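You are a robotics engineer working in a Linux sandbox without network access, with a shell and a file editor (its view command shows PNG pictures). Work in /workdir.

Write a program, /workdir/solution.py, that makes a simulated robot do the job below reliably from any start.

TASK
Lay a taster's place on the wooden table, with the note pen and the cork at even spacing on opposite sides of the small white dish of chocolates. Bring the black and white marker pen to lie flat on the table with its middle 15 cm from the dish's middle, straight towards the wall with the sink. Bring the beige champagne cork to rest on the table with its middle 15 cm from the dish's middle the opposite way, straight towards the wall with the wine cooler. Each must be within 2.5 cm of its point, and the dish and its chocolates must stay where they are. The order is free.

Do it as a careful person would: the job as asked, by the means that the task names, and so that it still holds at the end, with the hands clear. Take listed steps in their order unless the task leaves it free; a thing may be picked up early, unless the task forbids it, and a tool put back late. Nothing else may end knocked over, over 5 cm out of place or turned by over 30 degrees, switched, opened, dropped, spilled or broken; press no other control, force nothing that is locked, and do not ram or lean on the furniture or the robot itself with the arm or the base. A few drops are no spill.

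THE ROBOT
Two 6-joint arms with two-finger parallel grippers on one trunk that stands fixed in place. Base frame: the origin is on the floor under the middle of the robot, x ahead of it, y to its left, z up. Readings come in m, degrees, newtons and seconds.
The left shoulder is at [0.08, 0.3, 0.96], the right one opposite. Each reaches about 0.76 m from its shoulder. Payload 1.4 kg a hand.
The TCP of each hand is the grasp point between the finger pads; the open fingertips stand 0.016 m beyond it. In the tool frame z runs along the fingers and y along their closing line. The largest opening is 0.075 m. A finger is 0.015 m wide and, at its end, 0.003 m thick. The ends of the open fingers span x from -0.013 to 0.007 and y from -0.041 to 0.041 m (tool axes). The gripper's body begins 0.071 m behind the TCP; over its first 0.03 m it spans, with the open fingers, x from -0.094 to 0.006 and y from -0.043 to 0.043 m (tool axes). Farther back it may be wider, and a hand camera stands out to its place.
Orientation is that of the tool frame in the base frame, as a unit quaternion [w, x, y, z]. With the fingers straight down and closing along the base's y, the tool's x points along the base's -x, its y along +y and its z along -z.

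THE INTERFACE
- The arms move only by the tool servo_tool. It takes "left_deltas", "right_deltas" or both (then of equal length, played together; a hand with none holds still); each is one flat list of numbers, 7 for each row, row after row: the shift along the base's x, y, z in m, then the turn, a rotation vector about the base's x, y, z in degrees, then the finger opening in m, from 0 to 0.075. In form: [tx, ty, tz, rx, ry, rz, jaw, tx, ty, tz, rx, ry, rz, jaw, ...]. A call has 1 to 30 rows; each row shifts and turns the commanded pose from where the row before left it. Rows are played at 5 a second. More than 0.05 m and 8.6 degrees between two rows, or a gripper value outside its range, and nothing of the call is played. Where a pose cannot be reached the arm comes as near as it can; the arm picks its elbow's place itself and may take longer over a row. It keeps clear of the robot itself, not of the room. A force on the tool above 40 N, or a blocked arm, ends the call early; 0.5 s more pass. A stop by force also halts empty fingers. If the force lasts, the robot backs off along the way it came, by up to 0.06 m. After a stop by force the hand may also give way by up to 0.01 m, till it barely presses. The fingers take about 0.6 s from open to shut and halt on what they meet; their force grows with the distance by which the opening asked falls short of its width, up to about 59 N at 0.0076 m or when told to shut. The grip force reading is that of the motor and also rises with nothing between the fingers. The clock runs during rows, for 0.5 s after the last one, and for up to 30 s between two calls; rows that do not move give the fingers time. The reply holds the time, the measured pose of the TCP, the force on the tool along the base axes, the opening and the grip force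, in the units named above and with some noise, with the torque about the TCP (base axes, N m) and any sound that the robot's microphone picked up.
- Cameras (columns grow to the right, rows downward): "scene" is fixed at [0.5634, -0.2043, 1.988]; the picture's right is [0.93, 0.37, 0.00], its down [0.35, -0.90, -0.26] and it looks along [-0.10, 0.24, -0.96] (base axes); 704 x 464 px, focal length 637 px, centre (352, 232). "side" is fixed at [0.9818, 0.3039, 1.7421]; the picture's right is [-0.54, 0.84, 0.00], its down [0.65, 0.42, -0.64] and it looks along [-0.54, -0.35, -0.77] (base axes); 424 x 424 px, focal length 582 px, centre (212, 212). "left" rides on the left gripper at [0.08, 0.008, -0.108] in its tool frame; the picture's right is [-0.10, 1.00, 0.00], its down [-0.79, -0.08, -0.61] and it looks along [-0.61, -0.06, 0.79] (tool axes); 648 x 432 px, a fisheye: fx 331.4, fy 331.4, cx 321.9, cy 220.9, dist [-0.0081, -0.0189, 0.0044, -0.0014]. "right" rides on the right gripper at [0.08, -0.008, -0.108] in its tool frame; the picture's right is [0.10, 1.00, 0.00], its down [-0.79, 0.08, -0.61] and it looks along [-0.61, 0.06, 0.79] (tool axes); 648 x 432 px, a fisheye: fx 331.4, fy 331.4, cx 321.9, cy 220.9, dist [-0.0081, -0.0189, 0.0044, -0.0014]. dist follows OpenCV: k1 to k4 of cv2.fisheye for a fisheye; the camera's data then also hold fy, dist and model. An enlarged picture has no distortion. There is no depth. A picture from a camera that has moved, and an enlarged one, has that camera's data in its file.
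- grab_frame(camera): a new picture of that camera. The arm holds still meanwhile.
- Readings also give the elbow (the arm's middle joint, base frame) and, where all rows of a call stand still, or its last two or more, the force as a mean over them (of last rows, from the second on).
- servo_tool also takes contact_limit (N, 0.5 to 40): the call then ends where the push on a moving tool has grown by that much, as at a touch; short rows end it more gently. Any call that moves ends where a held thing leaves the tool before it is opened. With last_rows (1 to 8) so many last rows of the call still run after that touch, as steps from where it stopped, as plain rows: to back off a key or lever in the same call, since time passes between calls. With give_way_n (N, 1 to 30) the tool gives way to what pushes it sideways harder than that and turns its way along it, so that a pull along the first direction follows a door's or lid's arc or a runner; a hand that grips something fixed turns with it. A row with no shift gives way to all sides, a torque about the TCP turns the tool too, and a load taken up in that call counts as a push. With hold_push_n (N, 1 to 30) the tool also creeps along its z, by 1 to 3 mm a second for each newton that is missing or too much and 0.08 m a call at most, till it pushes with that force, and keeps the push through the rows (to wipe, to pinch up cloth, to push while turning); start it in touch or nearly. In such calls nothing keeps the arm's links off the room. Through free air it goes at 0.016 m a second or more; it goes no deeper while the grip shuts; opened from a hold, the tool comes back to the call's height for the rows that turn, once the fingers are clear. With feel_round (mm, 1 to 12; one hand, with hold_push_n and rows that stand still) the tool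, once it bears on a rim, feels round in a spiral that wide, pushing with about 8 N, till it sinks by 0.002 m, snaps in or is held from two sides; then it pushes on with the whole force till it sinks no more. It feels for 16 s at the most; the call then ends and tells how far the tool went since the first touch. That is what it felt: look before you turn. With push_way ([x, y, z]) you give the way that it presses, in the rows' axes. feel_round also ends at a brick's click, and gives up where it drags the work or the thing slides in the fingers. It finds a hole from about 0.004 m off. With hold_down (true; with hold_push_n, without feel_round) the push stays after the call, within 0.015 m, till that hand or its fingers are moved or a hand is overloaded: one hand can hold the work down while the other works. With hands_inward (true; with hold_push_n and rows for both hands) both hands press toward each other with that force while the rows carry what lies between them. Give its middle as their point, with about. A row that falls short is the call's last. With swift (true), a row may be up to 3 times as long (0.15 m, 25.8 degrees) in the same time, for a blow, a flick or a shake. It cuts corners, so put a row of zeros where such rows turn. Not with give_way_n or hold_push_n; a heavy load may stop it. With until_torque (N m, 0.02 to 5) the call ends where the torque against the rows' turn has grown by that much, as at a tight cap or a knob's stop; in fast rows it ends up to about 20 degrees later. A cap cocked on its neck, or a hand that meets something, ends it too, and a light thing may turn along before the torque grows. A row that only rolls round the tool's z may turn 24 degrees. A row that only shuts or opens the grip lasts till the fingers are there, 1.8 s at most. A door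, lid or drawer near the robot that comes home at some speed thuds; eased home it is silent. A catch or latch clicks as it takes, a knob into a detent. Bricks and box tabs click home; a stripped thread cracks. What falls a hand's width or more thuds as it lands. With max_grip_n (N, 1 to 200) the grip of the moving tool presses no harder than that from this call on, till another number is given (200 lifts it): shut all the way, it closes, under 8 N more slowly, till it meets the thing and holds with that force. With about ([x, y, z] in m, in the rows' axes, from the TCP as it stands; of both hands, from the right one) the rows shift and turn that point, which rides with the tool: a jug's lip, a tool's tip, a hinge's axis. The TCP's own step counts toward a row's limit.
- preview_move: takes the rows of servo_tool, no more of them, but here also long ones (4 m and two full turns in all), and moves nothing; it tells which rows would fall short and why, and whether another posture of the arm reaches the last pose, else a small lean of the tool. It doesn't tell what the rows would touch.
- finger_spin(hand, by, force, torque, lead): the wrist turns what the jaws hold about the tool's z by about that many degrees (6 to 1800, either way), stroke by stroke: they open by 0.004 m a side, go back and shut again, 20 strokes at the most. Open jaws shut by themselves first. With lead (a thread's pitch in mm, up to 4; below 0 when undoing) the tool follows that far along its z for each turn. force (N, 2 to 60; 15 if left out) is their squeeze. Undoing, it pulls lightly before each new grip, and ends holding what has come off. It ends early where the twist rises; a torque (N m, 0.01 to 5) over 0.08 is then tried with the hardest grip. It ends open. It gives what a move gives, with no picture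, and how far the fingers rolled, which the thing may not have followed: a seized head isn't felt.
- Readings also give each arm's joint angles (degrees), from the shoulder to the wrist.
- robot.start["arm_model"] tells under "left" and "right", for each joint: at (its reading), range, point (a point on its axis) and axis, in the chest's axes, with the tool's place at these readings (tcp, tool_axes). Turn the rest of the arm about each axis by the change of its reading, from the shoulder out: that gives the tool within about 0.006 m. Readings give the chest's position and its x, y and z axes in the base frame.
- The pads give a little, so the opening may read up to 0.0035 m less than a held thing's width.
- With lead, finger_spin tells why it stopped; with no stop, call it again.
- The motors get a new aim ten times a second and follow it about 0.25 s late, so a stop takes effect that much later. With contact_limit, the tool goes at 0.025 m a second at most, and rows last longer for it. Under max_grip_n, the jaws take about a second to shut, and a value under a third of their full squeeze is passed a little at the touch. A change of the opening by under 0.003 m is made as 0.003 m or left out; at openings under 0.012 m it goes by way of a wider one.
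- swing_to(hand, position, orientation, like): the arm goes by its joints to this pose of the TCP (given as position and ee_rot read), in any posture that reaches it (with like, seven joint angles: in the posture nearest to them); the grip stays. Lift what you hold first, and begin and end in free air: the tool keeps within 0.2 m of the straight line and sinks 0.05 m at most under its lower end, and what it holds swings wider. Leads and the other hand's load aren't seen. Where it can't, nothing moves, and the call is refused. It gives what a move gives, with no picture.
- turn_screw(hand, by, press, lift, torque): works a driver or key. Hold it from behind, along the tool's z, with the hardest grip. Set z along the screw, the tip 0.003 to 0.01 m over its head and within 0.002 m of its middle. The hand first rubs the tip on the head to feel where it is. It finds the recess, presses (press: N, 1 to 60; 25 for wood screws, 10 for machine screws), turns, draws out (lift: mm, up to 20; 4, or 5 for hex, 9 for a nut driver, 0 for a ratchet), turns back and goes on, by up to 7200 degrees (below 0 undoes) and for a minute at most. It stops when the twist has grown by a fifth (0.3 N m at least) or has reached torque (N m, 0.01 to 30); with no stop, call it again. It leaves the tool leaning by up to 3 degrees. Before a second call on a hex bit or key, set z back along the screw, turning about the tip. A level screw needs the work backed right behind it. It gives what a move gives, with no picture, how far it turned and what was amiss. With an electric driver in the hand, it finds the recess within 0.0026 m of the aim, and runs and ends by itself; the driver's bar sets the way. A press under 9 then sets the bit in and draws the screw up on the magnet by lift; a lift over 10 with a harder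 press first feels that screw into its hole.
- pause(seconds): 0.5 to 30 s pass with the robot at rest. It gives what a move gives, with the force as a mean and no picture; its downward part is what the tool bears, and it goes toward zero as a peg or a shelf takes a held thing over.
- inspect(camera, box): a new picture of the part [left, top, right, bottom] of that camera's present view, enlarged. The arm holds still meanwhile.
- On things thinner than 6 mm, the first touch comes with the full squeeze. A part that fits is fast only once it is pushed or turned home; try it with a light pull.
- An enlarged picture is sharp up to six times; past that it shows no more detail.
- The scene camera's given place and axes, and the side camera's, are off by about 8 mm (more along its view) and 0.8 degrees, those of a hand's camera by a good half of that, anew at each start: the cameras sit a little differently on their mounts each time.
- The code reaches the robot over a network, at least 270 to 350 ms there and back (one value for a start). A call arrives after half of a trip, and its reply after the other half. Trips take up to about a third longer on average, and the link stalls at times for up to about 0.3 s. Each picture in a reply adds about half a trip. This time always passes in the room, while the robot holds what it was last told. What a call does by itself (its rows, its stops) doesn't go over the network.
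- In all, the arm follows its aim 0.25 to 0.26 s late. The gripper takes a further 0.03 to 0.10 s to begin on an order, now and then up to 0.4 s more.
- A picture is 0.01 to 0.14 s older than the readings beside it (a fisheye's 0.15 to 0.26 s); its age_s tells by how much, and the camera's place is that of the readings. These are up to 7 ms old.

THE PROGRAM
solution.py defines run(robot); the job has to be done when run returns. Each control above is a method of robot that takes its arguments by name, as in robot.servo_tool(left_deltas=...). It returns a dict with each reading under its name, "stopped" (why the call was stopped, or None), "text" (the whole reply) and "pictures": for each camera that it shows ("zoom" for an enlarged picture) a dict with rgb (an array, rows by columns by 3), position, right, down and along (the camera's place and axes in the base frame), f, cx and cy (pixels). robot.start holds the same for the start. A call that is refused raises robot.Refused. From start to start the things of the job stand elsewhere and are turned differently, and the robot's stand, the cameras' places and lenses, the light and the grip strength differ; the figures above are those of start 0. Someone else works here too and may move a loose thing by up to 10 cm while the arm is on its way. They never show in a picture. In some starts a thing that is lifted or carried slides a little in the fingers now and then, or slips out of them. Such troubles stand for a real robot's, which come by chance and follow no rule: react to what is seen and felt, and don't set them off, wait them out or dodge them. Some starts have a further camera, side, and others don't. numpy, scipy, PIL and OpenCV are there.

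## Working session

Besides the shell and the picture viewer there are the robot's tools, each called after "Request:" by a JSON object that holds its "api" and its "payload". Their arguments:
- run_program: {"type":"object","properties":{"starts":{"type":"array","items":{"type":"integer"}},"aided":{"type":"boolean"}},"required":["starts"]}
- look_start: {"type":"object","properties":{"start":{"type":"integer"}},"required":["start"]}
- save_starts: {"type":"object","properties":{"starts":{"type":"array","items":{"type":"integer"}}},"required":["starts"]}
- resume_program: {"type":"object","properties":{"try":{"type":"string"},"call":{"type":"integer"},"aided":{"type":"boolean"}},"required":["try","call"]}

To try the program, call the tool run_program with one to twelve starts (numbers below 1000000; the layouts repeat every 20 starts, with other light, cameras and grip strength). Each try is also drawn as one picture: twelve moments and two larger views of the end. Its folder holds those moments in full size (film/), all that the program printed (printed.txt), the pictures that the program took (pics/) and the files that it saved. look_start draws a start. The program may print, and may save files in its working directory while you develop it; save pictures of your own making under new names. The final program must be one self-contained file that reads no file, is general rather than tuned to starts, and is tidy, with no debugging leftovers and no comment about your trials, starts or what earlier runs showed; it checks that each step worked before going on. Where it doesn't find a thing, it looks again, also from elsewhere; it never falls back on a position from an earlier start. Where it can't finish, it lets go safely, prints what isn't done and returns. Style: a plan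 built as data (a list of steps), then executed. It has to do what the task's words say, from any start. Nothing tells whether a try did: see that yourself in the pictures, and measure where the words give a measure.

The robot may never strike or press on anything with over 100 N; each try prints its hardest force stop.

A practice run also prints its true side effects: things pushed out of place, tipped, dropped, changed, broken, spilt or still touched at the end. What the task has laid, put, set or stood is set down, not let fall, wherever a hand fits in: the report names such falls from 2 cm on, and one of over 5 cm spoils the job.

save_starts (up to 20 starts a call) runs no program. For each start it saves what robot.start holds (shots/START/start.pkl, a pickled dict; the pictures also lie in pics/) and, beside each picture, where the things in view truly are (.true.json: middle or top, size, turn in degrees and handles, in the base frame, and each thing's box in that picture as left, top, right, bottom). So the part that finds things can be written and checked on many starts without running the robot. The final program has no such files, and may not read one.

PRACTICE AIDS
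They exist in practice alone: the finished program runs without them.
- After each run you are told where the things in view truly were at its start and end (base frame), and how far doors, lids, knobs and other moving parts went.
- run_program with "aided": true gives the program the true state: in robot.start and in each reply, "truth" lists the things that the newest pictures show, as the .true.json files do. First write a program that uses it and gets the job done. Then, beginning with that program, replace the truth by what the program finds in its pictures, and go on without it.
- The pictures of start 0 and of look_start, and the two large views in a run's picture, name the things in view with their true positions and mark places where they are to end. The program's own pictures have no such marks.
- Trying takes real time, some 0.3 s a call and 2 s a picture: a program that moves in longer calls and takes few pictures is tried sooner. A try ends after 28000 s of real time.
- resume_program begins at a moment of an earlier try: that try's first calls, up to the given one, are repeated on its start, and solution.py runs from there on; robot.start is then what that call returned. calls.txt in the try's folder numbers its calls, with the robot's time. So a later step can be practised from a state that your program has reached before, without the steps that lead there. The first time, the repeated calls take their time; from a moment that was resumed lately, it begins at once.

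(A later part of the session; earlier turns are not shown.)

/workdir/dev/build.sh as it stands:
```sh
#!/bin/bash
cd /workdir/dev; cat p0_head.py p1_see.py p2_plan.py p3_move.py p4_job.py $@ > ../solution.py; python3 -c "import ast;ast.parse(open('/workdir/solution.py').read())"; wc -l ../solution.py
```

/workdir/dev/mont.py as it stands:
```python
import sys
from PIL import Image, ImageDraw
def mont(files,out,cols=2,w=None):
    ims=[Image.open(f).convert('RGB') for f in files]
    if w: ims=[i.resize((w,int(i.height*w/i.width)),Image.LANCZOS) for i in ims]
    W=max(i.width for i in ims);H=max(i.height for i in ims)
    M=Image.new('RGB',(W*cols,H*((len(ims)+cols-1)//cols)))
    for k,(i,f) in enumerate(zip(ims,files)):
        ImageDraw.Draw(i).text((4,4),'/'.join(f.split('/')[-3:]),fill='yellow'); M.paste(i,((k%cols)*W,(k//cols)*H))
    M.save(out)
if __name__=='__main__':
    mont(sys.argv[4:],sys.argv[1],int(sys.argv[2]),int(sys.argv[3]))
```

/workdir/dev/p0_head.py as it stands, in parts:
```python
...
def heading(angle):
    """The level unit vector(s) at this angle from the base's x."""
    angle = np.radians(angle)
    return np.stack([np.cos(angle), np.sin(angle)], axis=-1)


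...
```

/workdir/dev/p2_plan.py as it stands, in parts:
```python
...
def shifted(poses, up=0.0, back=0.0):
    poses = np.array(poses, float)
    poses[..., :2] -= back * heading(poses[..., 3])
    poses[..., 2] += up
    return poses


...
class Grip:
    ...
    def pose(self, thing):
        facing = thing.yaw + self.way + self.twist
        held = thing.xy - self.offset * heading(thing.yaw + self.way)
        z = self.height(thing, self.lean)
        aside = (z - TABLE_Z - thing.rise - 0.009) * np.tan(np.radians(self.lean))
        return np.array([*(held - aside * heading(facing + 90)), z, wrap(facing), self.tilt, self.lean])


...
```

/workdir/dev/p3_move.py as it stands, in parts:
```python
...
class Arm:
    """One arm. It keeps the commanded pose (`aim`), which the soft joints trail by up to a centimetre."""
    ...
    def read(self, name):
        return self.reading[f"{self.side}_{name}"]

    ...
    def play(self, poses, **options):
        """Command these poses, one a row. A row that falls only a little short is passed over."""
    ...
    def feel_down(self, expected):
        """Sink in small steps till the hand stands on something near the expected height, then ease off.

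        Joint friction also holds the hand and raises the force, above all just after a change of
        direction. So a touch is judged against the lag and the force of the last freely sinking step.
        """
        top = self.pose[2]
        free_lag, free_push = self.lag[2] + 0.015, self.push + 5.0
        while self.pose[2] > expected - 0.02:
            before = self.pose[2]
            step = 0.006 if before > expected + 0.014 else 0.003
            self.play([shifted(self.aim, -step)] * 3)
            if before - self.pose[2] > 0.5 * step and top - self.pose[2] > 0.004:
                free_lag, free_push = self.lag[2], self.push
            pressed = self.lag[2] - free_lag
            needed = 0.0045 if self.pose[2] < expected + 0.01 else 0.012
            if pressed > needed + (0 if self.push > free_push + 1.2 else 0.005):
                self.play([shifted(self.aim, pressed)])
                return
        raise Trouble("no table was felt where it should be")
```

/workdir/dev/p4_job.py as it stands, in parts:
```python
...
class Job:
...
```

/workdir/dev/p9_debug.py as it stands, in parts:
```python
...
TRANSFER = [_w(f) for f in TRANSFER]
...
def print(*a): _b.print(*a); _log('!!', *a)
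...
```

View /workdir/runs/015_start106/film.png

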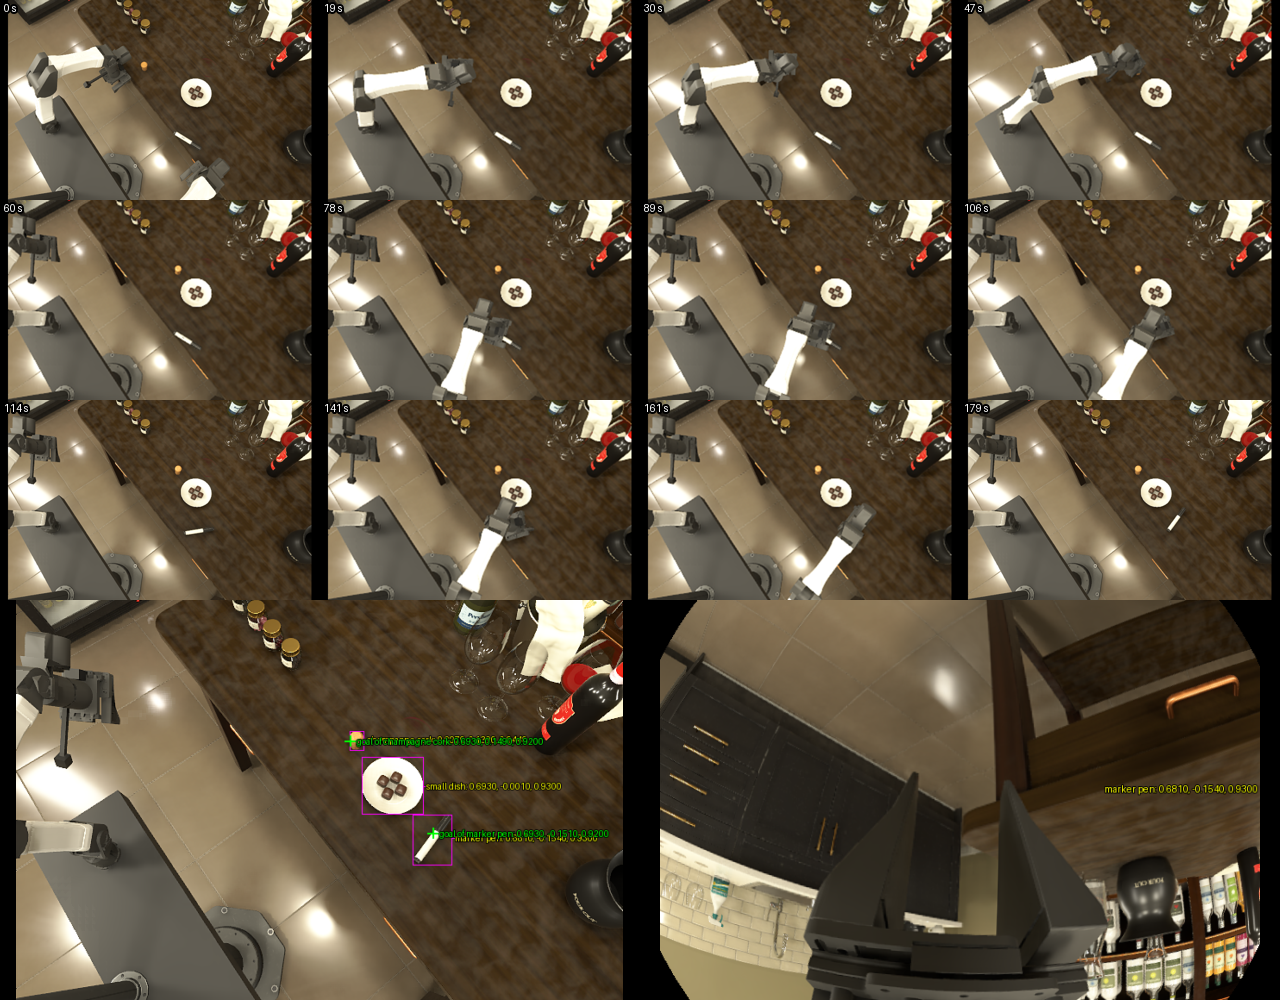

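View /workdir/runs/016_start112/film.png

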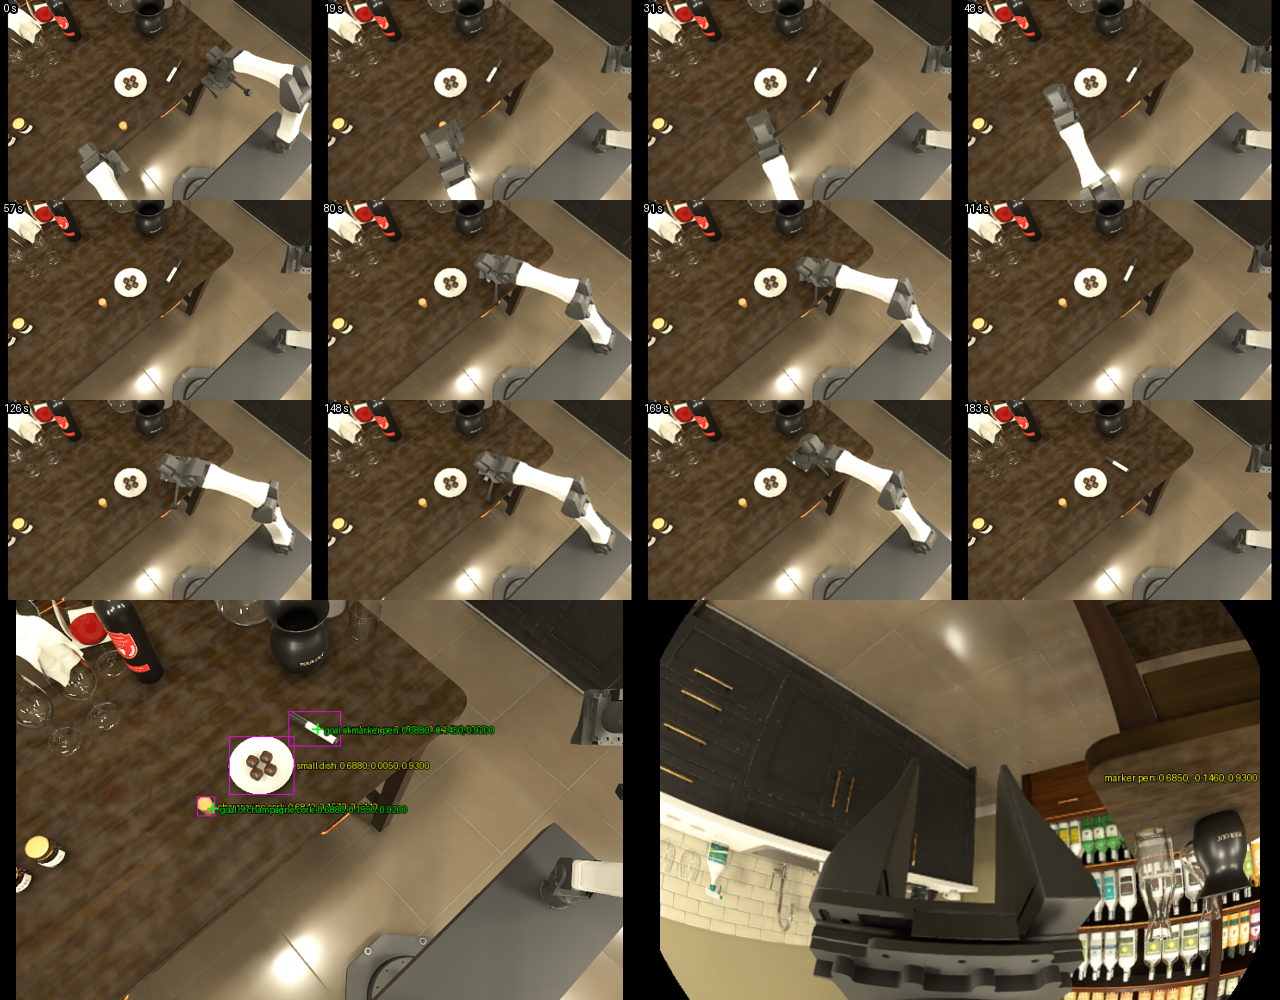

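```bash
cd /workdir; sed -n 36,82p runs/016_start112/calls.txt | cut -c1-260; ls runs/016_start112/pics | tr '\n' ' '; ls runs/016_start112/film
```

```text
36 68.2 s servo_tool
37 69.6 s servo_tool
38 70.1 s grab_frame
39 71.1 s inspect
40 73.0 s servo_tool
41 74.7 s servo_tool
42 75.7 s servo_tool
43 76.8 s servo_tool
44 77.8 s servo_tool
45 78.2 s grab_frame
46 79.8 s servo_tool
47 80.9 s servo_tool
48 82.0 s servo_tool
49 83.5 s servo_tool
50 84.9 s servo_tool
51 86.4 s servo_tool
52 87.9 s servo_tool
53 89.4 s servo_tool
54 90.9 s servo_tool
55 92.4 s servo_tool
56 93.8 s servo_tool
57 95.3 s servo_tool
58 96.8 s servo_tool
59 97.8 s servo_tool
60 102.3 s servo_tool
61 104.8 s servo_tool
62 107.1 s servo_tool
63 113.8 s servo_tool
64 114.2 s grab_frame
65 114.8 s inspect
66 116.2 s inspect
67 117.4 s inspect
68 125.5 s servo_tool
69 126.6 s servo_tool
70 127.0 s grab_frame
71 127.9 s inspect
72 129.6 s servo_tool
73 131.1 s servo_tool
74 132.2 s servo_tool
75 132.6 s grab_frame
76 134.1 s servo_tool
77 135.1 s servo_tool
78 136.2 s servo_tool
79 137.4 s servo_tool
80 138.9 s servo_tool
81 140.4 s servo_tool
82 141.9 s servo_tool
000_left.json 000_left.png 000_right.json 000_right.png 000_scene.json 000_scene.png 000_side.json 000_side.png 004_scene.json 004_scene.png 005_zoom.json 005_zoom.png 006_zoom.json 006_zoom.png 007_zoom.json 007_zoom.png 010_left.json 010_left.png 011_zoom.json 011_zoom.png 015_left.json 015_left.png 023_zoom.json 023_zoom.png 040_scene.json 040_scene.png 041_zoom.json 041_zoom.png 042_zoom.json 042_zoom.png 043_zoom.json 043_zoom.png 047_right.json 047_right.png 048_zoom.json 048_zoom.png 055_right.json 055_right.png 080_scene.json 080_scene.png 081_zoom.json 081_zoom.png 082_zoom.json 082_zoom.png 083_zoom.json 083_zoom.png 087_right.json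 087_right.png 088_zoom.json 088_zoom.png 093_right.json 093_right.png 112_zoom.json 112_zoom.png 127_scene.json 127_scene.png 128_zoom.json 128_zoom.png 129_zoom.json 129_zoom.png 130_zoom.json 130_zoom.png 00_0s.png
01_19s.png
02_31s.png
03_48s.png
04_57s.png
05_80s.png
06_91s.png
07_114s.png
08_126s.png
09_148s.png
10_169s.png
11_183s.png
```

```bash
cd /workdir; cp solution.py dev/final_v1.py; dev/build.sh p9_debug.py; python3 dev/mont.py /tmp/m112.png 2 640 runs/016_start112/pics/047_right.png runs/016_start112/pics/055_right.png runs/016_start112/pics/087_right.png runs/016_start112/pics/093_right.png
```

```text
1015 ../solution.py
```

Request:
{"api": "run_program", "payload": {"starts": [112]}}

```text
start 112: the program ran to its end; ended at 126 s after 74 calls; force stops 0; side effects: none; picture: runs/017_start112/film.png
truly, at the start (base frame, m): marker pen middle [0.604, -0.181, 0.929], turned -70.0 degrees; tasting table top [0.843, 0.25, 0.92], turned -90.0 degrees; champagne cork middle [0.547, 0.153, 0.944], turned 52.0 degrees; small dish middle [0.688, 0.005, 0.93], turned -90.0 degrees; dark chocolate middle [0.679, 0.026, 0.933], turned 109.0 degrees; right table drawer middle [0.714, -0.078, 0.799], slid to 0.0 (shut 0.0, open 0.34); dark chocolate middle [0.667, -0.004, 0.933], turned -157.0 degrees; dark chocolate middle [0.697, -0.016, 0.933], turned -66.0 degrees; dark chocolate middle [0.709, 0.014, 0.933], turned 23.0 degrees; left table drawer middle [0.715, 0.582, 0.799], slid to 0.0 (shut 0.0, open 0.34); aroma jar middle [0.812, 0.458, 0.952], turned -96.0 degrees; tumbler middle [0.82, -0.43, 0.966], turned -90.0 degrees
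truly, at the end (base frame, m): marker pen middle [0.694, -0.147, 0.93], turned 13.0 degrees; tasting table top [0.843, 0.25, 0.92], turned -90.0 degrees; champagne cork middle [0.687, 0.155, 0.944], turned 54.0 degrees; small dish middle [0.688, 0.005, 0.93], turned -90.0 degrees
truly, parts that move: right table drawer slides from 0 (shut) to 340 (open) mm: 0 at the start, 0 to 0 on the way, 0 at the end; left table drawer slides from 0 (shut) to 340 (open) mm: 0 at the start, 0 to 0 on the way, 0 at the end
Done: the cork is 0.2 cm from its point.
Done: the pen is 0.6 cm from its point.
```

View /tmp/m112.png

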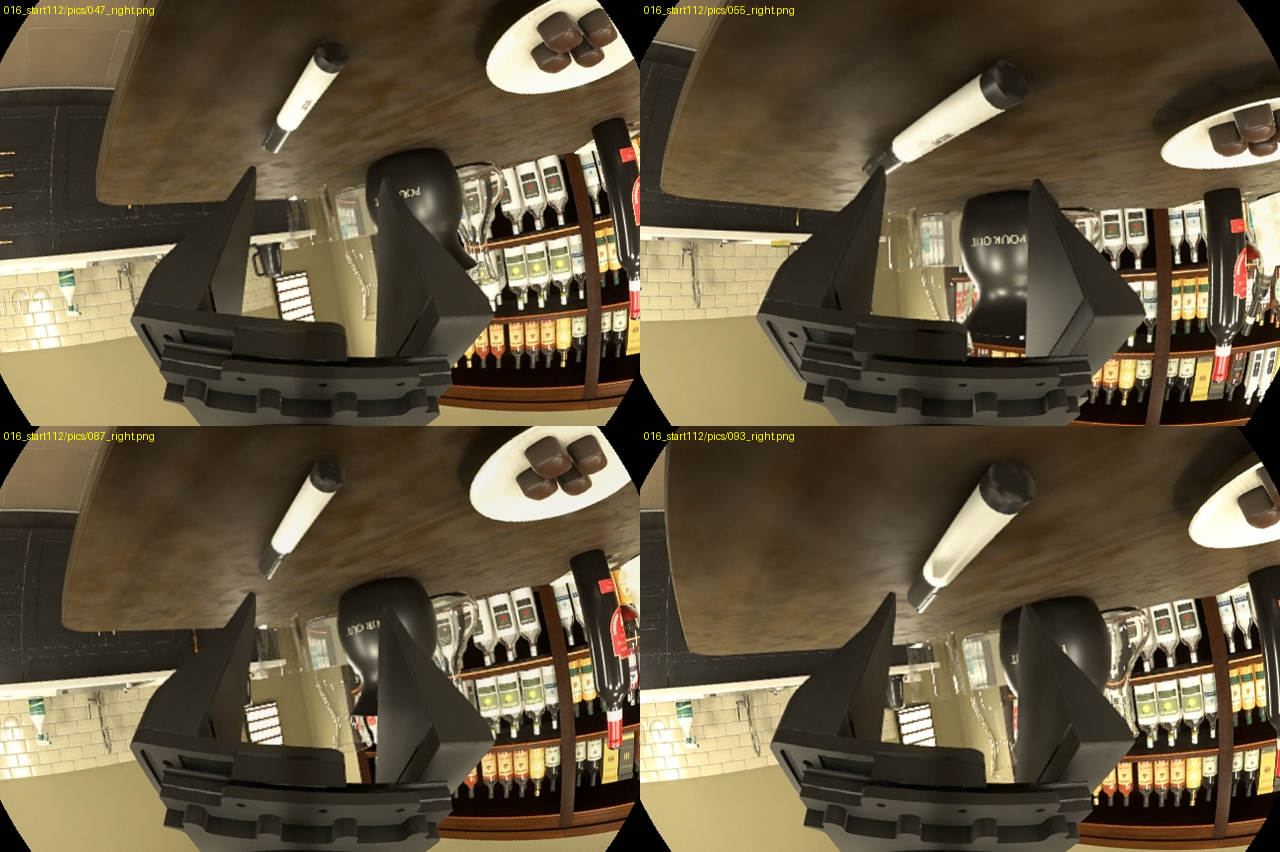

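```bash
cd /workdir; grep -E "plan pen|step grasp pen" -A0 runs/017_start112/log.txt | cut -c1-220; cat dev/p0_head.py dev/p1_see.py dev/p2_plan.py dev/p3_move.py > solution.py; cat >> solution.py <<'E'
def run(robot):
    arm = Arm(robot, "right")
    print(arm.pose.round(4), robot.start["text"][:900])
    robot.grab_frame(camera="right")
    robot.inspect(camera="right", box=[180, 60, 480, 260])
    for _ in range(3):
        r = robot.servo_tool(right_deltas=[0,0,-0.003,0,0,0,arm.read("gripper_width")]*3)
        print(r["right_position"], r["right_wrist_force"])
E
```

```text
   plan pen ('right', Grip(way=0, tilt=45, opening=0.058, cost=4.9047530864197535, twist=15, lean=14, offset=0.015), [0.6695, -0.1494, 0.9363, 13.8775, 45.0, 0.0], 2, np.float64(8.7))
--
   plan pen ('right', Grip(way=0, tilt=45, opening=0.068, cost=8.857438271604938, twist=30, lean=7, offset=0.03), [0.6588, -0.156, 0.9383, 13.5165, 45.0, 0.0], 2, np.float64(11.2))
--
  step grasp pen
--
   plan pen ('right', Grip(way=0, tilt=45, opening=0.068, cost=8.857438271604938, twist=30, lean=7, offset=0.03), [0.6588, -0.1554, 0.9369, 13.5789, 45.0, 0.0], 2, np.float64(10.3))
```

Request:
{"api": "resume_program", "payload": {"try": "016_start112", "call": 59}}

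```text
start 112: the program ran to its end; ended at 103 s after 5 calls; force stops 0; side effects: none; picture: runs/018_start112/film.png
truly, at the start (base frame, m): marker pen middle [0.604, -0.181, 0.929], turned -70.0 degrees; tasting table top [0.843, 0.25, 0.92], turned -90.0 degrees; champagne cork middle [0.547, 0.153, 0.944], turned 52.0 degrees; small dish middle [0.688, 0.005, 0.93], turned -90.0 degrees; dark chocolate middle [0.679, 0.026, 0.933], turned 109.0 degrees; right table drawer middle [0.714, -0.078, 0.799], slid to 0.0 (shut 0.0, open 0.34); dark chocolate middle [0.667, -0.004, 0.933], turned -157.0 degrees; dark chocolate middle [0.697, -0.016, 0.933], turned -66.0 degrees; dark chocolate middle [0.709, 0.014, 0.933], turned 23.0 degrees; left table drawer middle [0.715, 0.582, 0.799], slid to 0.0 (shut 0.0, open 0.34); aroma jar middle [0.812, 0.458, 0.952], turned -96.0 degrees; tumbler middle [0.82, -0.43, 0.966], turned -90.0 degrees
truly, at the end (base frame, m): marker pen middle [0.604, -0.181, 0.929], turned -70.0 degrees; tasting table top [0.843, 0.25, 0.92], turned -90.0 degrees; champagne cork middle [0.684, 0.157, 0.944], turned 54.0 degrees; small dish middle [0.688, 0.005, 0.93], turned -90.0 degrees; dark chocolate middle [0.667, -0.004, 0.933], turned -157.0 degrees; dark chocolate middle [0.697, -0.016, 0.933], turned -66.0 degrees; dark chocolate middle [0.679, 0.026, 0.933], turned 109.0 degrees; right table drawer middle [0.714, -0.078, 0.799], slid to 0.0 (shut 0.0, open 0.34); dark chocolate middle [0.709, 0.014, 0.933], turned 23.0 degrees; spittoon middle [0.87, -0.26, 1.003], turned -100.0 degrees; tumbler middle [0.82, -0.43, 0.966], turned -90.0 degrees
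truly, parts that move: right table drawer slides from 0 (shut) to 340 (open) mm: 0 at the start, 0 to 0 on the way, 0 at the end; left table drawer slides from 0 (shut) to 340 (open) mm: 0 at the start, 0 to 0 on the way, 0 at the end
[  0.5949  -0.1561   0.9426 -42.3355  45.5314   7.5276] t: 97.8
left_position: [0.2521, 0.491, 1.0411]
left_ee_rot: [0.224, -0.373, 0.895, 0.097]
left_wrist_force: [0.3, 0.6, 0.5]
left_torque: [0.05, 0.01, 0.02]
left_gripper_width: 0.0525
left_grasp_force: 0.1
left_joint angles: [-44.5, -15.2, 0.0, 105.4, 61.6, 90.7, 0.5]
left_elbow: [0.0252, 0.2658, 1.2149]
right_position: [0.5949, -0.1561, 0.9426]
right_ee_rot: [0.382, 0.356, 0.849, -0.083]
right_wrist_force: [-2.9, -2.1, -2.7]
right_torque: [-0.01, -0.06, 0.02]
right_gripper_width: 0.0679
right_grasp_force: 0.0
right_joint angles: [22.5, 44.9, 0.0, 57.3, 48.7, 127.4, 58.0]
right_elbow: [0.251, -0.2211, 1.1468]
right joints allow a turn about the tool's z of: [60.0, -180.0]
chest position: [0.0002, 0.0, 0.96]
chest axes: [[1.0, 0.0, 0.0], [0.0, 1.0, 0.0], [0.0, 0.0, 1.0]]
[0.5966, -0.1556, 0.9392] [2.2, 1.0, 1.6]
[0.5969, -0.1564, 0.9386] [3.8, 2.4, 5.2]
[0.5969, -0.1566, 0.9381] [4.1, 4.6, 8.6]
```

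```bash
cd /workdir; ls runs/018_start112/pics | tail -8; python3 dev/mont.py /tmp/m.png 2 640 $(ls runs/018_start112/pics/*right.png | tail -1) $(ls runs/018_start112/pics/*zoom.png | tail -1); sed -n '/step grasp pen/,/step lift pen/p' runs/017_start112/log.txt | cut -c1-160; grep -E "hand pen" runs/017_start112/log.txt
```

```text
075_right.json
075_right.png
076_zoom.json
076_zoom.png
  step grasp pen
    t76.8 r n1 at [0.5947, -0.1558, 0.9599] [-42.0, 44.7, 6.6] lag [-1.2, -0.0, -6.0] Fz 2.3 w 0.0679 g 0.0  
    t77.8 r n1 at [0.5965, -0.1551, 0.9689] [-41.9, 45.0, 7.1] lag [-0.3, 0.6, -2.1] Fz -1.5 w 0.0679 g 0.1  
    t78.9 r n1 at [0.5961, -0.1562, 0.9664] [-42.0, 44.8, 6.9] lag [-0.2, 0.1, -2.0] Fz 2.3 w 0.0679 g 0.1  
    t80.4 r n3 at [0.5946, -0.1564, 0.9562] [-42.0, 44.5, 6.5] lag [-1.7, -0.1, -6.2] Fz 1.78 w 0.0679 g 0.1  
    t81.9 r n3 at [0.5949, -0.1565, 0.9489] [-42.0, 44.5, 6.5] lag [-1.4, -0.2, -7.5] Fz 1.85 w 0.0679 g 0.0  
    t83.5 r n3 at [0.5944, -0.1558, 0.9474] [-41.9, 44.6, 6.4] lag [-1.9, 0.5, -6.0] Fz 0.75 w 0.0679 g 0.0  
    t84.9 r n3 at [0.5945, -0.1561, 0.9436] [-41.9, 44.6, 6.4] lag [-1.8, 0.2, -6.8] Fz 1.26 w 0.0679 g 0.1  
    t86.4 r n3 at [0.5944, -0.1565, 0.94] [-42.0, 44.5, 6.5] lag [-1.9, -0.2, -7.4] Fz 1.48 w 0.0679 g 0.1  
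    t87.9 r n3 at [0.5947, -0.1563, 0.9386] [-41.9, 44.7, 6.4] lag [-1.6, -0.0, -5.8] Fz 2.3 w 0.0679 g 0.3  
    t89.4 r n3 at [0.5955, -0.1559, 0.9387] [-41.9, 45.0, 6.8] lag [-0.8, 0.4, -2.7] Fz 2.88 w 0.0679 g 0.4  
    t90.5 r n1 at [0.5956, -0.1562, 0.9387] [-41.9, 44.9, 6.8] lag [-0.7, 0.1, -7.4] Fz -2.5 w 0.0679 g 0.1  
    t94.7 r n7 at [0.5951, -0.1561, 0.9414] [-41.8, 45.1, 6.7] lag [-1.2, 0.2, -1.7] Fz 0.59 w 0.0154 g 31.5  
  step lift pen
   hand pen xy[0.6062, -0.1838] yaw-72 lying rise2 m0.5 bias [-0.0085, -0.0098]
   hand pen xy[0.6061, -0.1833] yaw-72 lying rise1 m0.5 bias [-0.0045, -0.013]
```

View /tmp/m.png

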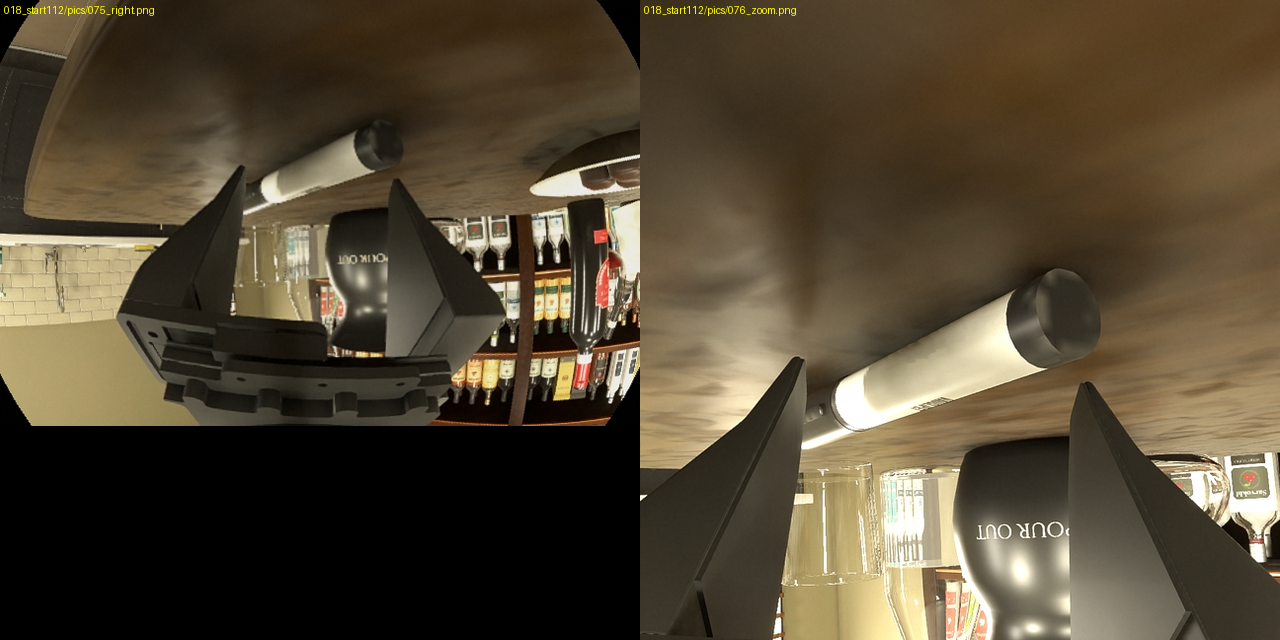

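```bash
cd /workdir; cat > dev/tease.py <<'E'
import glob,re,sys,numpy as np
rows=[]
for f in sorted(sum((glob.glob(f'runs/{p}_start*/log.txt') for p in sys.argv[1:]),[])):
    step=None; seq=[]
    for l in list(open(f))+['  step end x']:
        m=re.match(r'\s+step (\w+) (\w+)',l)
        if m or l.startswith('!!'):
            if step and step[0] in('grasp','set_down'):
                idx=[i for i in range(1,len(seq)) if seq[i-1][0]==3 and seq[i][0]==1]
                if idx:
                    i=idx[-1]; a,b=seq[i-1],seq[i]
                    c=seq[i+1] if i+1<len(seq) else None
                    rows.append((f[5:17],*step,(b[1]-a[1])*1e3,(b[1]-b[2]/1e3-a[1]+a[2]/1e3)*1e3,(c[1]-a[1])*1e3 if c else np.nan,a[3],c[4] if c else np.nan,a[5]))
            step=m.groups() if m else None; seq=[]; continue
        m=re.match(r'\s+t[\d.]+ \w n(\d+) at \[(.*?)\] \[(.*?)\] lag \[(.*?)\] Fz (\S+) w (\S+)',l)
        if m: seq.append((int(m[1]),float(m[2].split(',')[2]),float(m[4].split(',')[2]),float(m[5]),float(m[6]),float(m[3].split(',')[2])))
for k in (('grasp','pen'),('set_down','pen'),('set_down','cork')):
    R=[r for r in rows if r[1:3]==k]
    print(k,len(R))
    print('  rise on easing',np.sort([r[3] for r in R]).round(1).tolist())
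    print('  eased',np.sort([r[4] for r in R]).round(1).tolist())
    print('  Fz at touch',np.sort([r[6] for r in R]).round(1).tolist())
    if k[0]=='grasp': print('  rise after shut (lean)',sorted((round(r[5],1),round(r[8])) for r in R))
E
python3 dev/tease.py 010 011 012 013 014 017
```

```text
('grasp', 'pen') 38
  rise on easing [0.0, 0.1, 0.1, 0.1, 0.1, 0.1, 0.1, 0.2, 0.2, 0.2, 0.2, 0.2, 0.2, 0.2, 0.3, 0.3, 0.3, 0.3, 0.3, 0.3, 0.3, 0.3, 0.3, 0.3, 0.3, 0.3, 0.3, 0.3, 0.3, 0.3, 0.3, 0.3, 0.3, 0.3, 0.3, 0.3, 0.4, 0.5]
  eased [4.5, 4.7, 4.7, 4.7, 4.8, 5.0, 5.1, 5.1, 5.2, 5.3, 5.4, 5.6, 5.6, 5.6, 5.6, 5.6, 5.6, 5.6, 5.6, 5.6, 5.6, 5.6, 5.6, 5.6, 5.6, 5.7, 5.7, 5.8, 5.8, 5.8, 5.8, 5.8, 6.0, 6.2, 7.1, 7.3, 7.3, 8.7]
  Fz at touch [2.9, 3.8, 4.2, 4.2, 4.3, 4.6, 4.6, 4.7, 4.8, 4.8, 5.4, 5.5, 5.6, 5.6, 5.7, 5.7, 5.7, 5.8, 5.8, 5.9, 5.9, 5.9, 6.1, 6.1, 6.3, 6.3, 6.4, 6.5, 6.6, 6.6, 6.8, 6.9, 7.0, 7.1, 7.2, 7.3, 7.3, 7.4]
  rise after shut (lean) [(-4.1, 21), (-3.2, 15), (-2.9, 14), (-2.4, 14), (-2.2, 15), (-2.1, 7), (-1.9, 8), (-1.7, 8), (-1.6, 8), (-1.2, -7), (-1.2, 1), (-0.5, 0), (-0.5, 0), (-0.5, 0), (-0.4, 0), (-0.4, 0), (-0.3, -1), (-0.3, 0), (-0.3, 0), (-0.3, 0), (-0.3, 8), (-0.2, 0), (-0.2, 0), (-0.2, 0), (-0.2, 1), (-0.2, 1), (-0.2, 1), (-0.1, 0), (-0.1, 0), (-0.1, 7), (0.1, 0), (0.2, 0), (0.2, 0), (0.3, 0), (0.3, 0), (0.3, 1), (2.4, 7), (2.7, 7)]
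('set_down', 'pen') 34
  rise on easing [-0.5, -0.5, -0.2, -0.1, 0.0, 0.0, 0.0, 0.0, 0.1, 0.1, 0.1, 0.1, 0.2, 0.2, 0.2, 0.2, 0.2, 0.2, 0.3, 0.3, 0.5, 0.9, 1.0, 1.1, 1.4, 1.4, 1.5, 1.7, 2.0, 2.5, 2.7, 3.2, 3.8, 4.2]
  eased [4.5, 4.5, 4.5, 4.7, 4.8, 4.8, 4.9, 4.9, 4.9, 5.0, 5.1, 5.1, 5.1, 5.2, 5.3, 5.5, 5.5, 5.6, 5.7, 5.9, 6.0, 6.1, 6.4, 8.4, 9.4, 10.1, 11.2, 11.5, 12.2, 12.3, 13.0, 15.3, 15.4, 19.6]
  Fz at touch [1.4, 2.5, 2.7, 3.0, 3.1, 3.2, 3.2, 3.2, 3.4, 3.4, 3.8, 4.0, 4.1, 4.3, 4.3, 4.4, 4.5, 4.6, 4.8, 4.9, 5.0, 5.1, 5.2, 5.2, 5.3, 5.4, 5.4, 5.5, 5.5, 6.4, 6.8, 7.6, 9.3, 12.7]
('set_down', 'cork') 33
  rise on easing [-0.2, 0.0, 0.0, 0.0, 0.1, 0.1, 0.1, 0.1, 0.1, 0.1, 0.1, 0.1, 0.2, 0.2, 0.2, 0.2, 0.2, 0.2, 0.2, 0.3, 0.3, 0.3, 0.3, 0.4, 0.5, 1.0, 1.1, 2.7, 2.7, 3.6, 3.7, 3.8, 4.3]
  eased [4.6, 4.6, 4.7, 4.8, 5.2, 5.2, 5.3, 5.4, 5.4, 5.5, 5.5, 5.5, 5.6, 5.6, 5.6, 5.6, 5.6, 5.7, 5.7, 5.8, 5.9, 5.9, 6.0, 6.8, 7.3, 7.5, 8.3, 8.3, 8.4, 8.6, 8.6, 10.4, 11.2]
  Fz at touch [2.0, 2.9, 3.5, 3.6, 3.7, 3.9, 3.9, 4.0, 4.0, 4.0, 4.1, 4.4, 4.5, 4.5, 4.5, 4.6, 4.6, 4.7, 4.7, 4.7, 4.8, 4.9, 4.9, 4.9, 4.9, 5.0, 5.1, 5.2, 5.2, 5.3, 5.5, 5.7, 5.7]
```

```bash
cd /workdir; cat dev/p0_head.py dev/p1_see.py dev/p2_plan.py dev/p3_move.py > solution.py; cat >> solution.py <<'E'
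def run(robot):
    arm = Arm(robot, "right")
    print(arm.pose.round(4), arm.push)
E
```

```text
(no output)
```

Request:
{"api": "resume_program", "payload": {"try": "016_start112", "call": 58}}

```text
start 112: the program ran to its end; ended at 97 s after 0 calls; force stops 0; side effects: none; picture: runs/019_start112/film.png
truly, at the start (base frame, m): marker pen middle [0.604, -0.181, 0.929], turned -70.0 degrees; tasting table top [0.843, 0.25, 0.92], turned -90.0 degrees; champagne cork middle [0.547, 0.153, 0.944], turned 52.0 degrees; small dish middle [0.688, 0.005, 0.93], turned -90.0 degrees; dark chocolate middle [0.679, 0.026, 0.933], turned 109.0 degrees; right table drawer middle [0.714, -0.078, 0.799], slid to 0.0 (shut 0.0, open 0.34); dark chocolate middle [0.667, -0.004, 0.933], turned -157.0 degrees; dark chocolate middle [0.697, -0.016, 0.933], turned -66.0 degrees; dark chocolate middle [0.709, 0.014, 0.933], turned 23.0 degrees; left table drawer middle [0.715, 0.582, 0.799], slid to 0.0 (shut 0.0, open 0.34); aroma jar middle [0.812, 0.458, 0.952], turned -96.0 degrees; tumbler middle [0.82, -0.43, 0.966], turned -90.0 degrees
truly, at the end (base frame, m): marker pen middle [0.604, -0.181, 0.929], turned -70.0 degrees; tasting table top [0.843, 0.25, 0.92], turned -90.0 degrees; champagne cork middle [0.684, 0.157, 0.944], turned 54.0 degrees; small dish middle [0.688, 0.005, 0.93], turned -90.0 degrees; dark chocolate middle [0.667, -0.004, 0.933], turned -157.0 degrees; dark chocolate middle [0.697, -0.016, 0.933], turned -66.0 degrees; dark chocolate middle [0.679, 0.026, 0.933], turned 109.0 degrees; right table drawer middle [0.714, -0.078, 0.799], slid to 0.0 (shut 0.0, open 0.34); dark chocolate middle [0.709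, 0.014, 0.933], turned 23.0 degrees; spittoon middle [0.87, -0.26, 1.003], turned -100.0 degrees; tumbler middle [0.82, -0.43, 0.966], turned -90.0 degrees
truly, parts that move: right table drawer slides from 0 (shut) to 340 (open) mm: 0 at the start, 0 to 0 on the way, 0 at the end; left table drawer slides from 0 (shut) to 340 (open) mm: 0 at the start, 0 to 0 on the way, 0 at the end
[  0.5966  -0.1555   0.9388 -42.3208  45.7809   8.0156] 3.8
```

Request:
{"api": "resume_program", "payload": {"try": "016_start112", "call": 56}}

```text
start 112: the program ran to its end; ended at 94 s after 0 calls; force stops 0; side effects: none; picture: runs/020_start112/film.png
truly, at the start (base frame, m): marker pen middle [0.604, -0.181, 0.929], turned -70.0 degrees; tasting table top [0.843, 0.25, 0.92], turned -90.0 degrees; champagne cork middle [0.547, 0.153, 0.944], turned 52.0 degrees; small dish middle [0.688, 0.005, 0.93], turned -90.0 degrees; dark chocolate middle [0.679, 0.026, 0.933], turned 109.0 degrees; right table drawer middle [0.714, -0.078, 0.799], slid to 0.0 (shut 0.0, open 0.34); dark chocolate middle [0.667, -0.004, 0.933], turned -157.0 degrees; dark chocolate middle [0.697, -0.016, 0.933], turned -66.0 degrees; dark chocolate middle [0.709, 0.014, 0.933], turned 23.0 degrees; left table drawer middle [0.715, 0.582, 0.799], slid to 0.0 (shut 0.0, open 0.34); aroma jar middle [0.812, 0.458, 0.952], turned -96.0 degrees; tumbler middle [0.82, -0.43, 0.966], turned -90.0 degrees
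truly, at the end (base frame, m): marker pen middle [0.604, -0.181, 0.929], turned -70.0 degrees; tasting table top [0.843, 0.25, 0.92], turned -90.0 degrees; champagne cork middle [0.684, 0.157, 0.944], turned 54.0 degrees; small dish middle [0.688, 0.005, 0.93], turned -90.0 degrees; dark chocolate middle [0.667, -0.004, 0.933], turned -157.0 degrees; dark chocolate middle [0.697, -0.016, 0.933], turned -66.0 degrees; dark chocolate middle [0.679, 0.026, 0.933], turned 109.0 degrees; right table drawer middle [0.714, -0.078, 0.799], slid to 0.0 (shut 0.0, open 0.34); dark chocolate middle [0.709, 0.014, 0.933], turned 23.0 degrees; spittoon middle [0.87, -0.26, 1.003], turned -100.0 degrees; tumbler middle [0.82, -0.43, 0.966], turned -90.0 degrees
truly, parts that move: right table drawer slides from 0 (shut) to 340 (open) mm: 0 at the start, 0 to 0 on the way, 0 at the end; left table drawer slides from 0 (shut) to 340 (open) mm: 0 at the start, 0 to 0 on the way, 0 at the end
[  0.5969  -0.1555   0.9389 -42.2672  45.2206   7.6334] 2.15
```

Request:
{"api": "resume_program", "payload": {"try": "016_start112", "call": 54}}

```text
start 112: the program ran to its end; ended at 91 s after 0 calls; force stops 0; side effects: none; picture: runs/021_start112/film.png
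truly, at the start (base frame, m): marker pen middle [0.604, -0.181, 0.929], turned -70.0 degrees; tasting table top [0.843, 0.25, 0.92], turned -90.0 degrees; champagne cork middle [0.547, 0.153, 0.944], turned 52.0 degrees; small dish middle [0.688, 0.005, 0.93], turned -90.0 degrees; dark chocolate middle [0.679, 0.026, 0.933], turned 109.0 degrees; right table drawer middle [0.714, -0.078, 0.799], slid to 0.0 (shut 0.0, open 0.34); dark chocolate middle [0.667, -0.004, 0.933], turned -157.0 degrees; dark chocolate middle [0.697, -0.016, 0.933], turned -66.0 degrees; dark chocolate middle [0.709, 0.014, 0.933], turned 23.0 degrees; left table drawer middle [0.715, 0.582, 0.799], slid to 0.0 (shut 0.0, open 0.34); aroma jar middle [0.812, 0.458, 0.952], turned -96.0 degrees; tumbler middle [0.82, -0.43, 0.966], turned -90.0 degrees
truly, at the end (base frame, m): marker pen middle [0.604, -0.181, 0.929], turned -70.0 degrees; tasting table top [0.843, 0.25, 0.92], turned -90.0 degrees; champagne cork middle [0.684, 0.157, 0.944], turned 54.0 degrees; small dish middle [0.688, 0.005, 0.93], turned -90.0 degrees; dark chocolate middle [0.667, -0.004, 0.933], turned -157.0 degrees; dark chocolate middle [0.697, -0.016, 0.933], turned -66.0 degrees; dark chocolate middle [0.679, 0.026, 0.933], turned 109.0 degrees; right table drawer middle [0.714, -0.078, 0.799], slid to 0.0 (shut 0.0, open 0.34); dark chocolate middle [0.709, 0.014, 0.933], turned 23.0 degrees; spittoon middle [0.87, -0.26, 1.003], turned -100.0 degrees; tumbler middle [0.82, -0.43, 0.966], turned -90.0 degrees
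truly, parts that move: right table drawer slides from 0 (shut) to 340 (open) mm: 0 at the start, 0 to 0 on the way, 0 at the end; left table drawer slides from 0 (shut) to 340 (open) mm: 0 at the start, 0 to 0 on the way, 0 at the end
[  0.5969  -0.1558   0.9402 -42.3539  45.0526   7.3413] 1.44
```

```bash
cd /workdir; python3 - <<'E'
p='dev/p3_move.py'; s=open(p).read()
old="""                self.play([shifted(self.aim, pressed)])
"""
new="""                self.play([shifted(self.aim, 0.7 * pressed)])
"""
assert old in s; s=s.replace(old,new)
old='''        """Sink in small steps till the hand stands on something near the expected height, then ease off.
'''
new='''        """Sink in small steps till the hand stands on something near the expected height; stay in light touch.
'''
assert old in s; s=s.replace(old,new)
open(p,'w').write(s)
E
cat > dev/p8_moved.py <<'E'


_choose = Job.choose_grip
_done = set()


def choose_grip(self):
    if self.name not in _done:
        _done.add(self.name)
        rng = np.random.default_rng(int(1e5 * abs(self.things[self.name].xy[0])))
        for _ in range(30):
            shift = rng.uniform(0.025, 0.10) * heading(rng.uniform(0, 360))
            xy = self.things[self.name].xy + shift
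            if np.linalg.norm(xy - self.things["dish"].xy) > 0.15 and 0.36 < xy[0] < 0.6:
                print("HOOK stale", self.name, shift.round(3))
                self.things[self.name] = replace(self.things[self.name], xy=xy)
                break
    _choose(self)


TRANSFER[0] = choose_grip
E
cat dev/p9_debug.py | head -40; dev/build.sh p8_moved.py p9_debug.py
```

```text
# ---- development logging (not part of the final program)
import builtins as _b
def _log(*a):
    with open('log.txt', 'a') as f: _b.print(*a, file=f)
def _f(a): return np.round(np.asarray(a, float), 4).tolist()
def _s(s): return None if s is None else f"xy{_f(s.xy)} yaw{s.yaw:.0f} {'lying' if s.lying else 'up'} rise{s.rise*1000:.0f} m{s.misfit:.1f}"
_play = Arm.play
def play(self, poses, **o):
    try: _play(self, poses, **o)
    finally:
        p = self.pose
        _log(f"    t{self.reading['t']} {self.side[0]} n{len(poses)} at {_f(p[:3])} {np.round(p[3:],1).tolist()} lag {np.round((p-self.aim)[:3]*1000,1).tolist()} Fz {self.push} w {self.read('gripper_width')} g {self.read('grasp_force')}", self.reading['stopped'] or '', [l for l in self.reading['text'].split('\n') if not l.startswith(('left_','right_','t:','chest','left joints','right joints'))] or '')
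Arm.play = play
_lc = Job.look_closely
def lc(self, camera, view, name, near, within):
    s = _lc(self, camera, view, name, near, within); _log('   look', camera, name, 'near', _f(near), '->', _s(s), 'tcp', _f(self.arms[camera].pose[:3]) if camera in self.arms else ''); return s
Job.look_closely = lc
_pt = plan_transfer
def plan_transfer(name, things, *a):
    t = _pt(name, things, *a); _log('   plan', name, None if t is None else (t.side, t.grip, _f(t.place), len(t.route), round(t.cost, 1))); return t
def _w(f):
    def g(job): _log('  step', f.__name__, job.name); return f(job)
    return g
TRANSFER = [_w(f) for f in TRANSFER]
_lh = Job.look_from_hand
def lh(self, within):
    try: return _lh(self, within)
    finally: _log('   hand', self.name, _s(self.sight), 'bias', _f(self.bias))
Job.look_from_hand = lh
def print(*a): _b.print(*a); _log('!!', *a)
_init = Job.__init__
def init(self, robot):
    _init(self, robot); _log('mounts', {k: _f(v) for k, v in self.mounts.items()})
Job.__init__ = init
1036 ../solution.py
```

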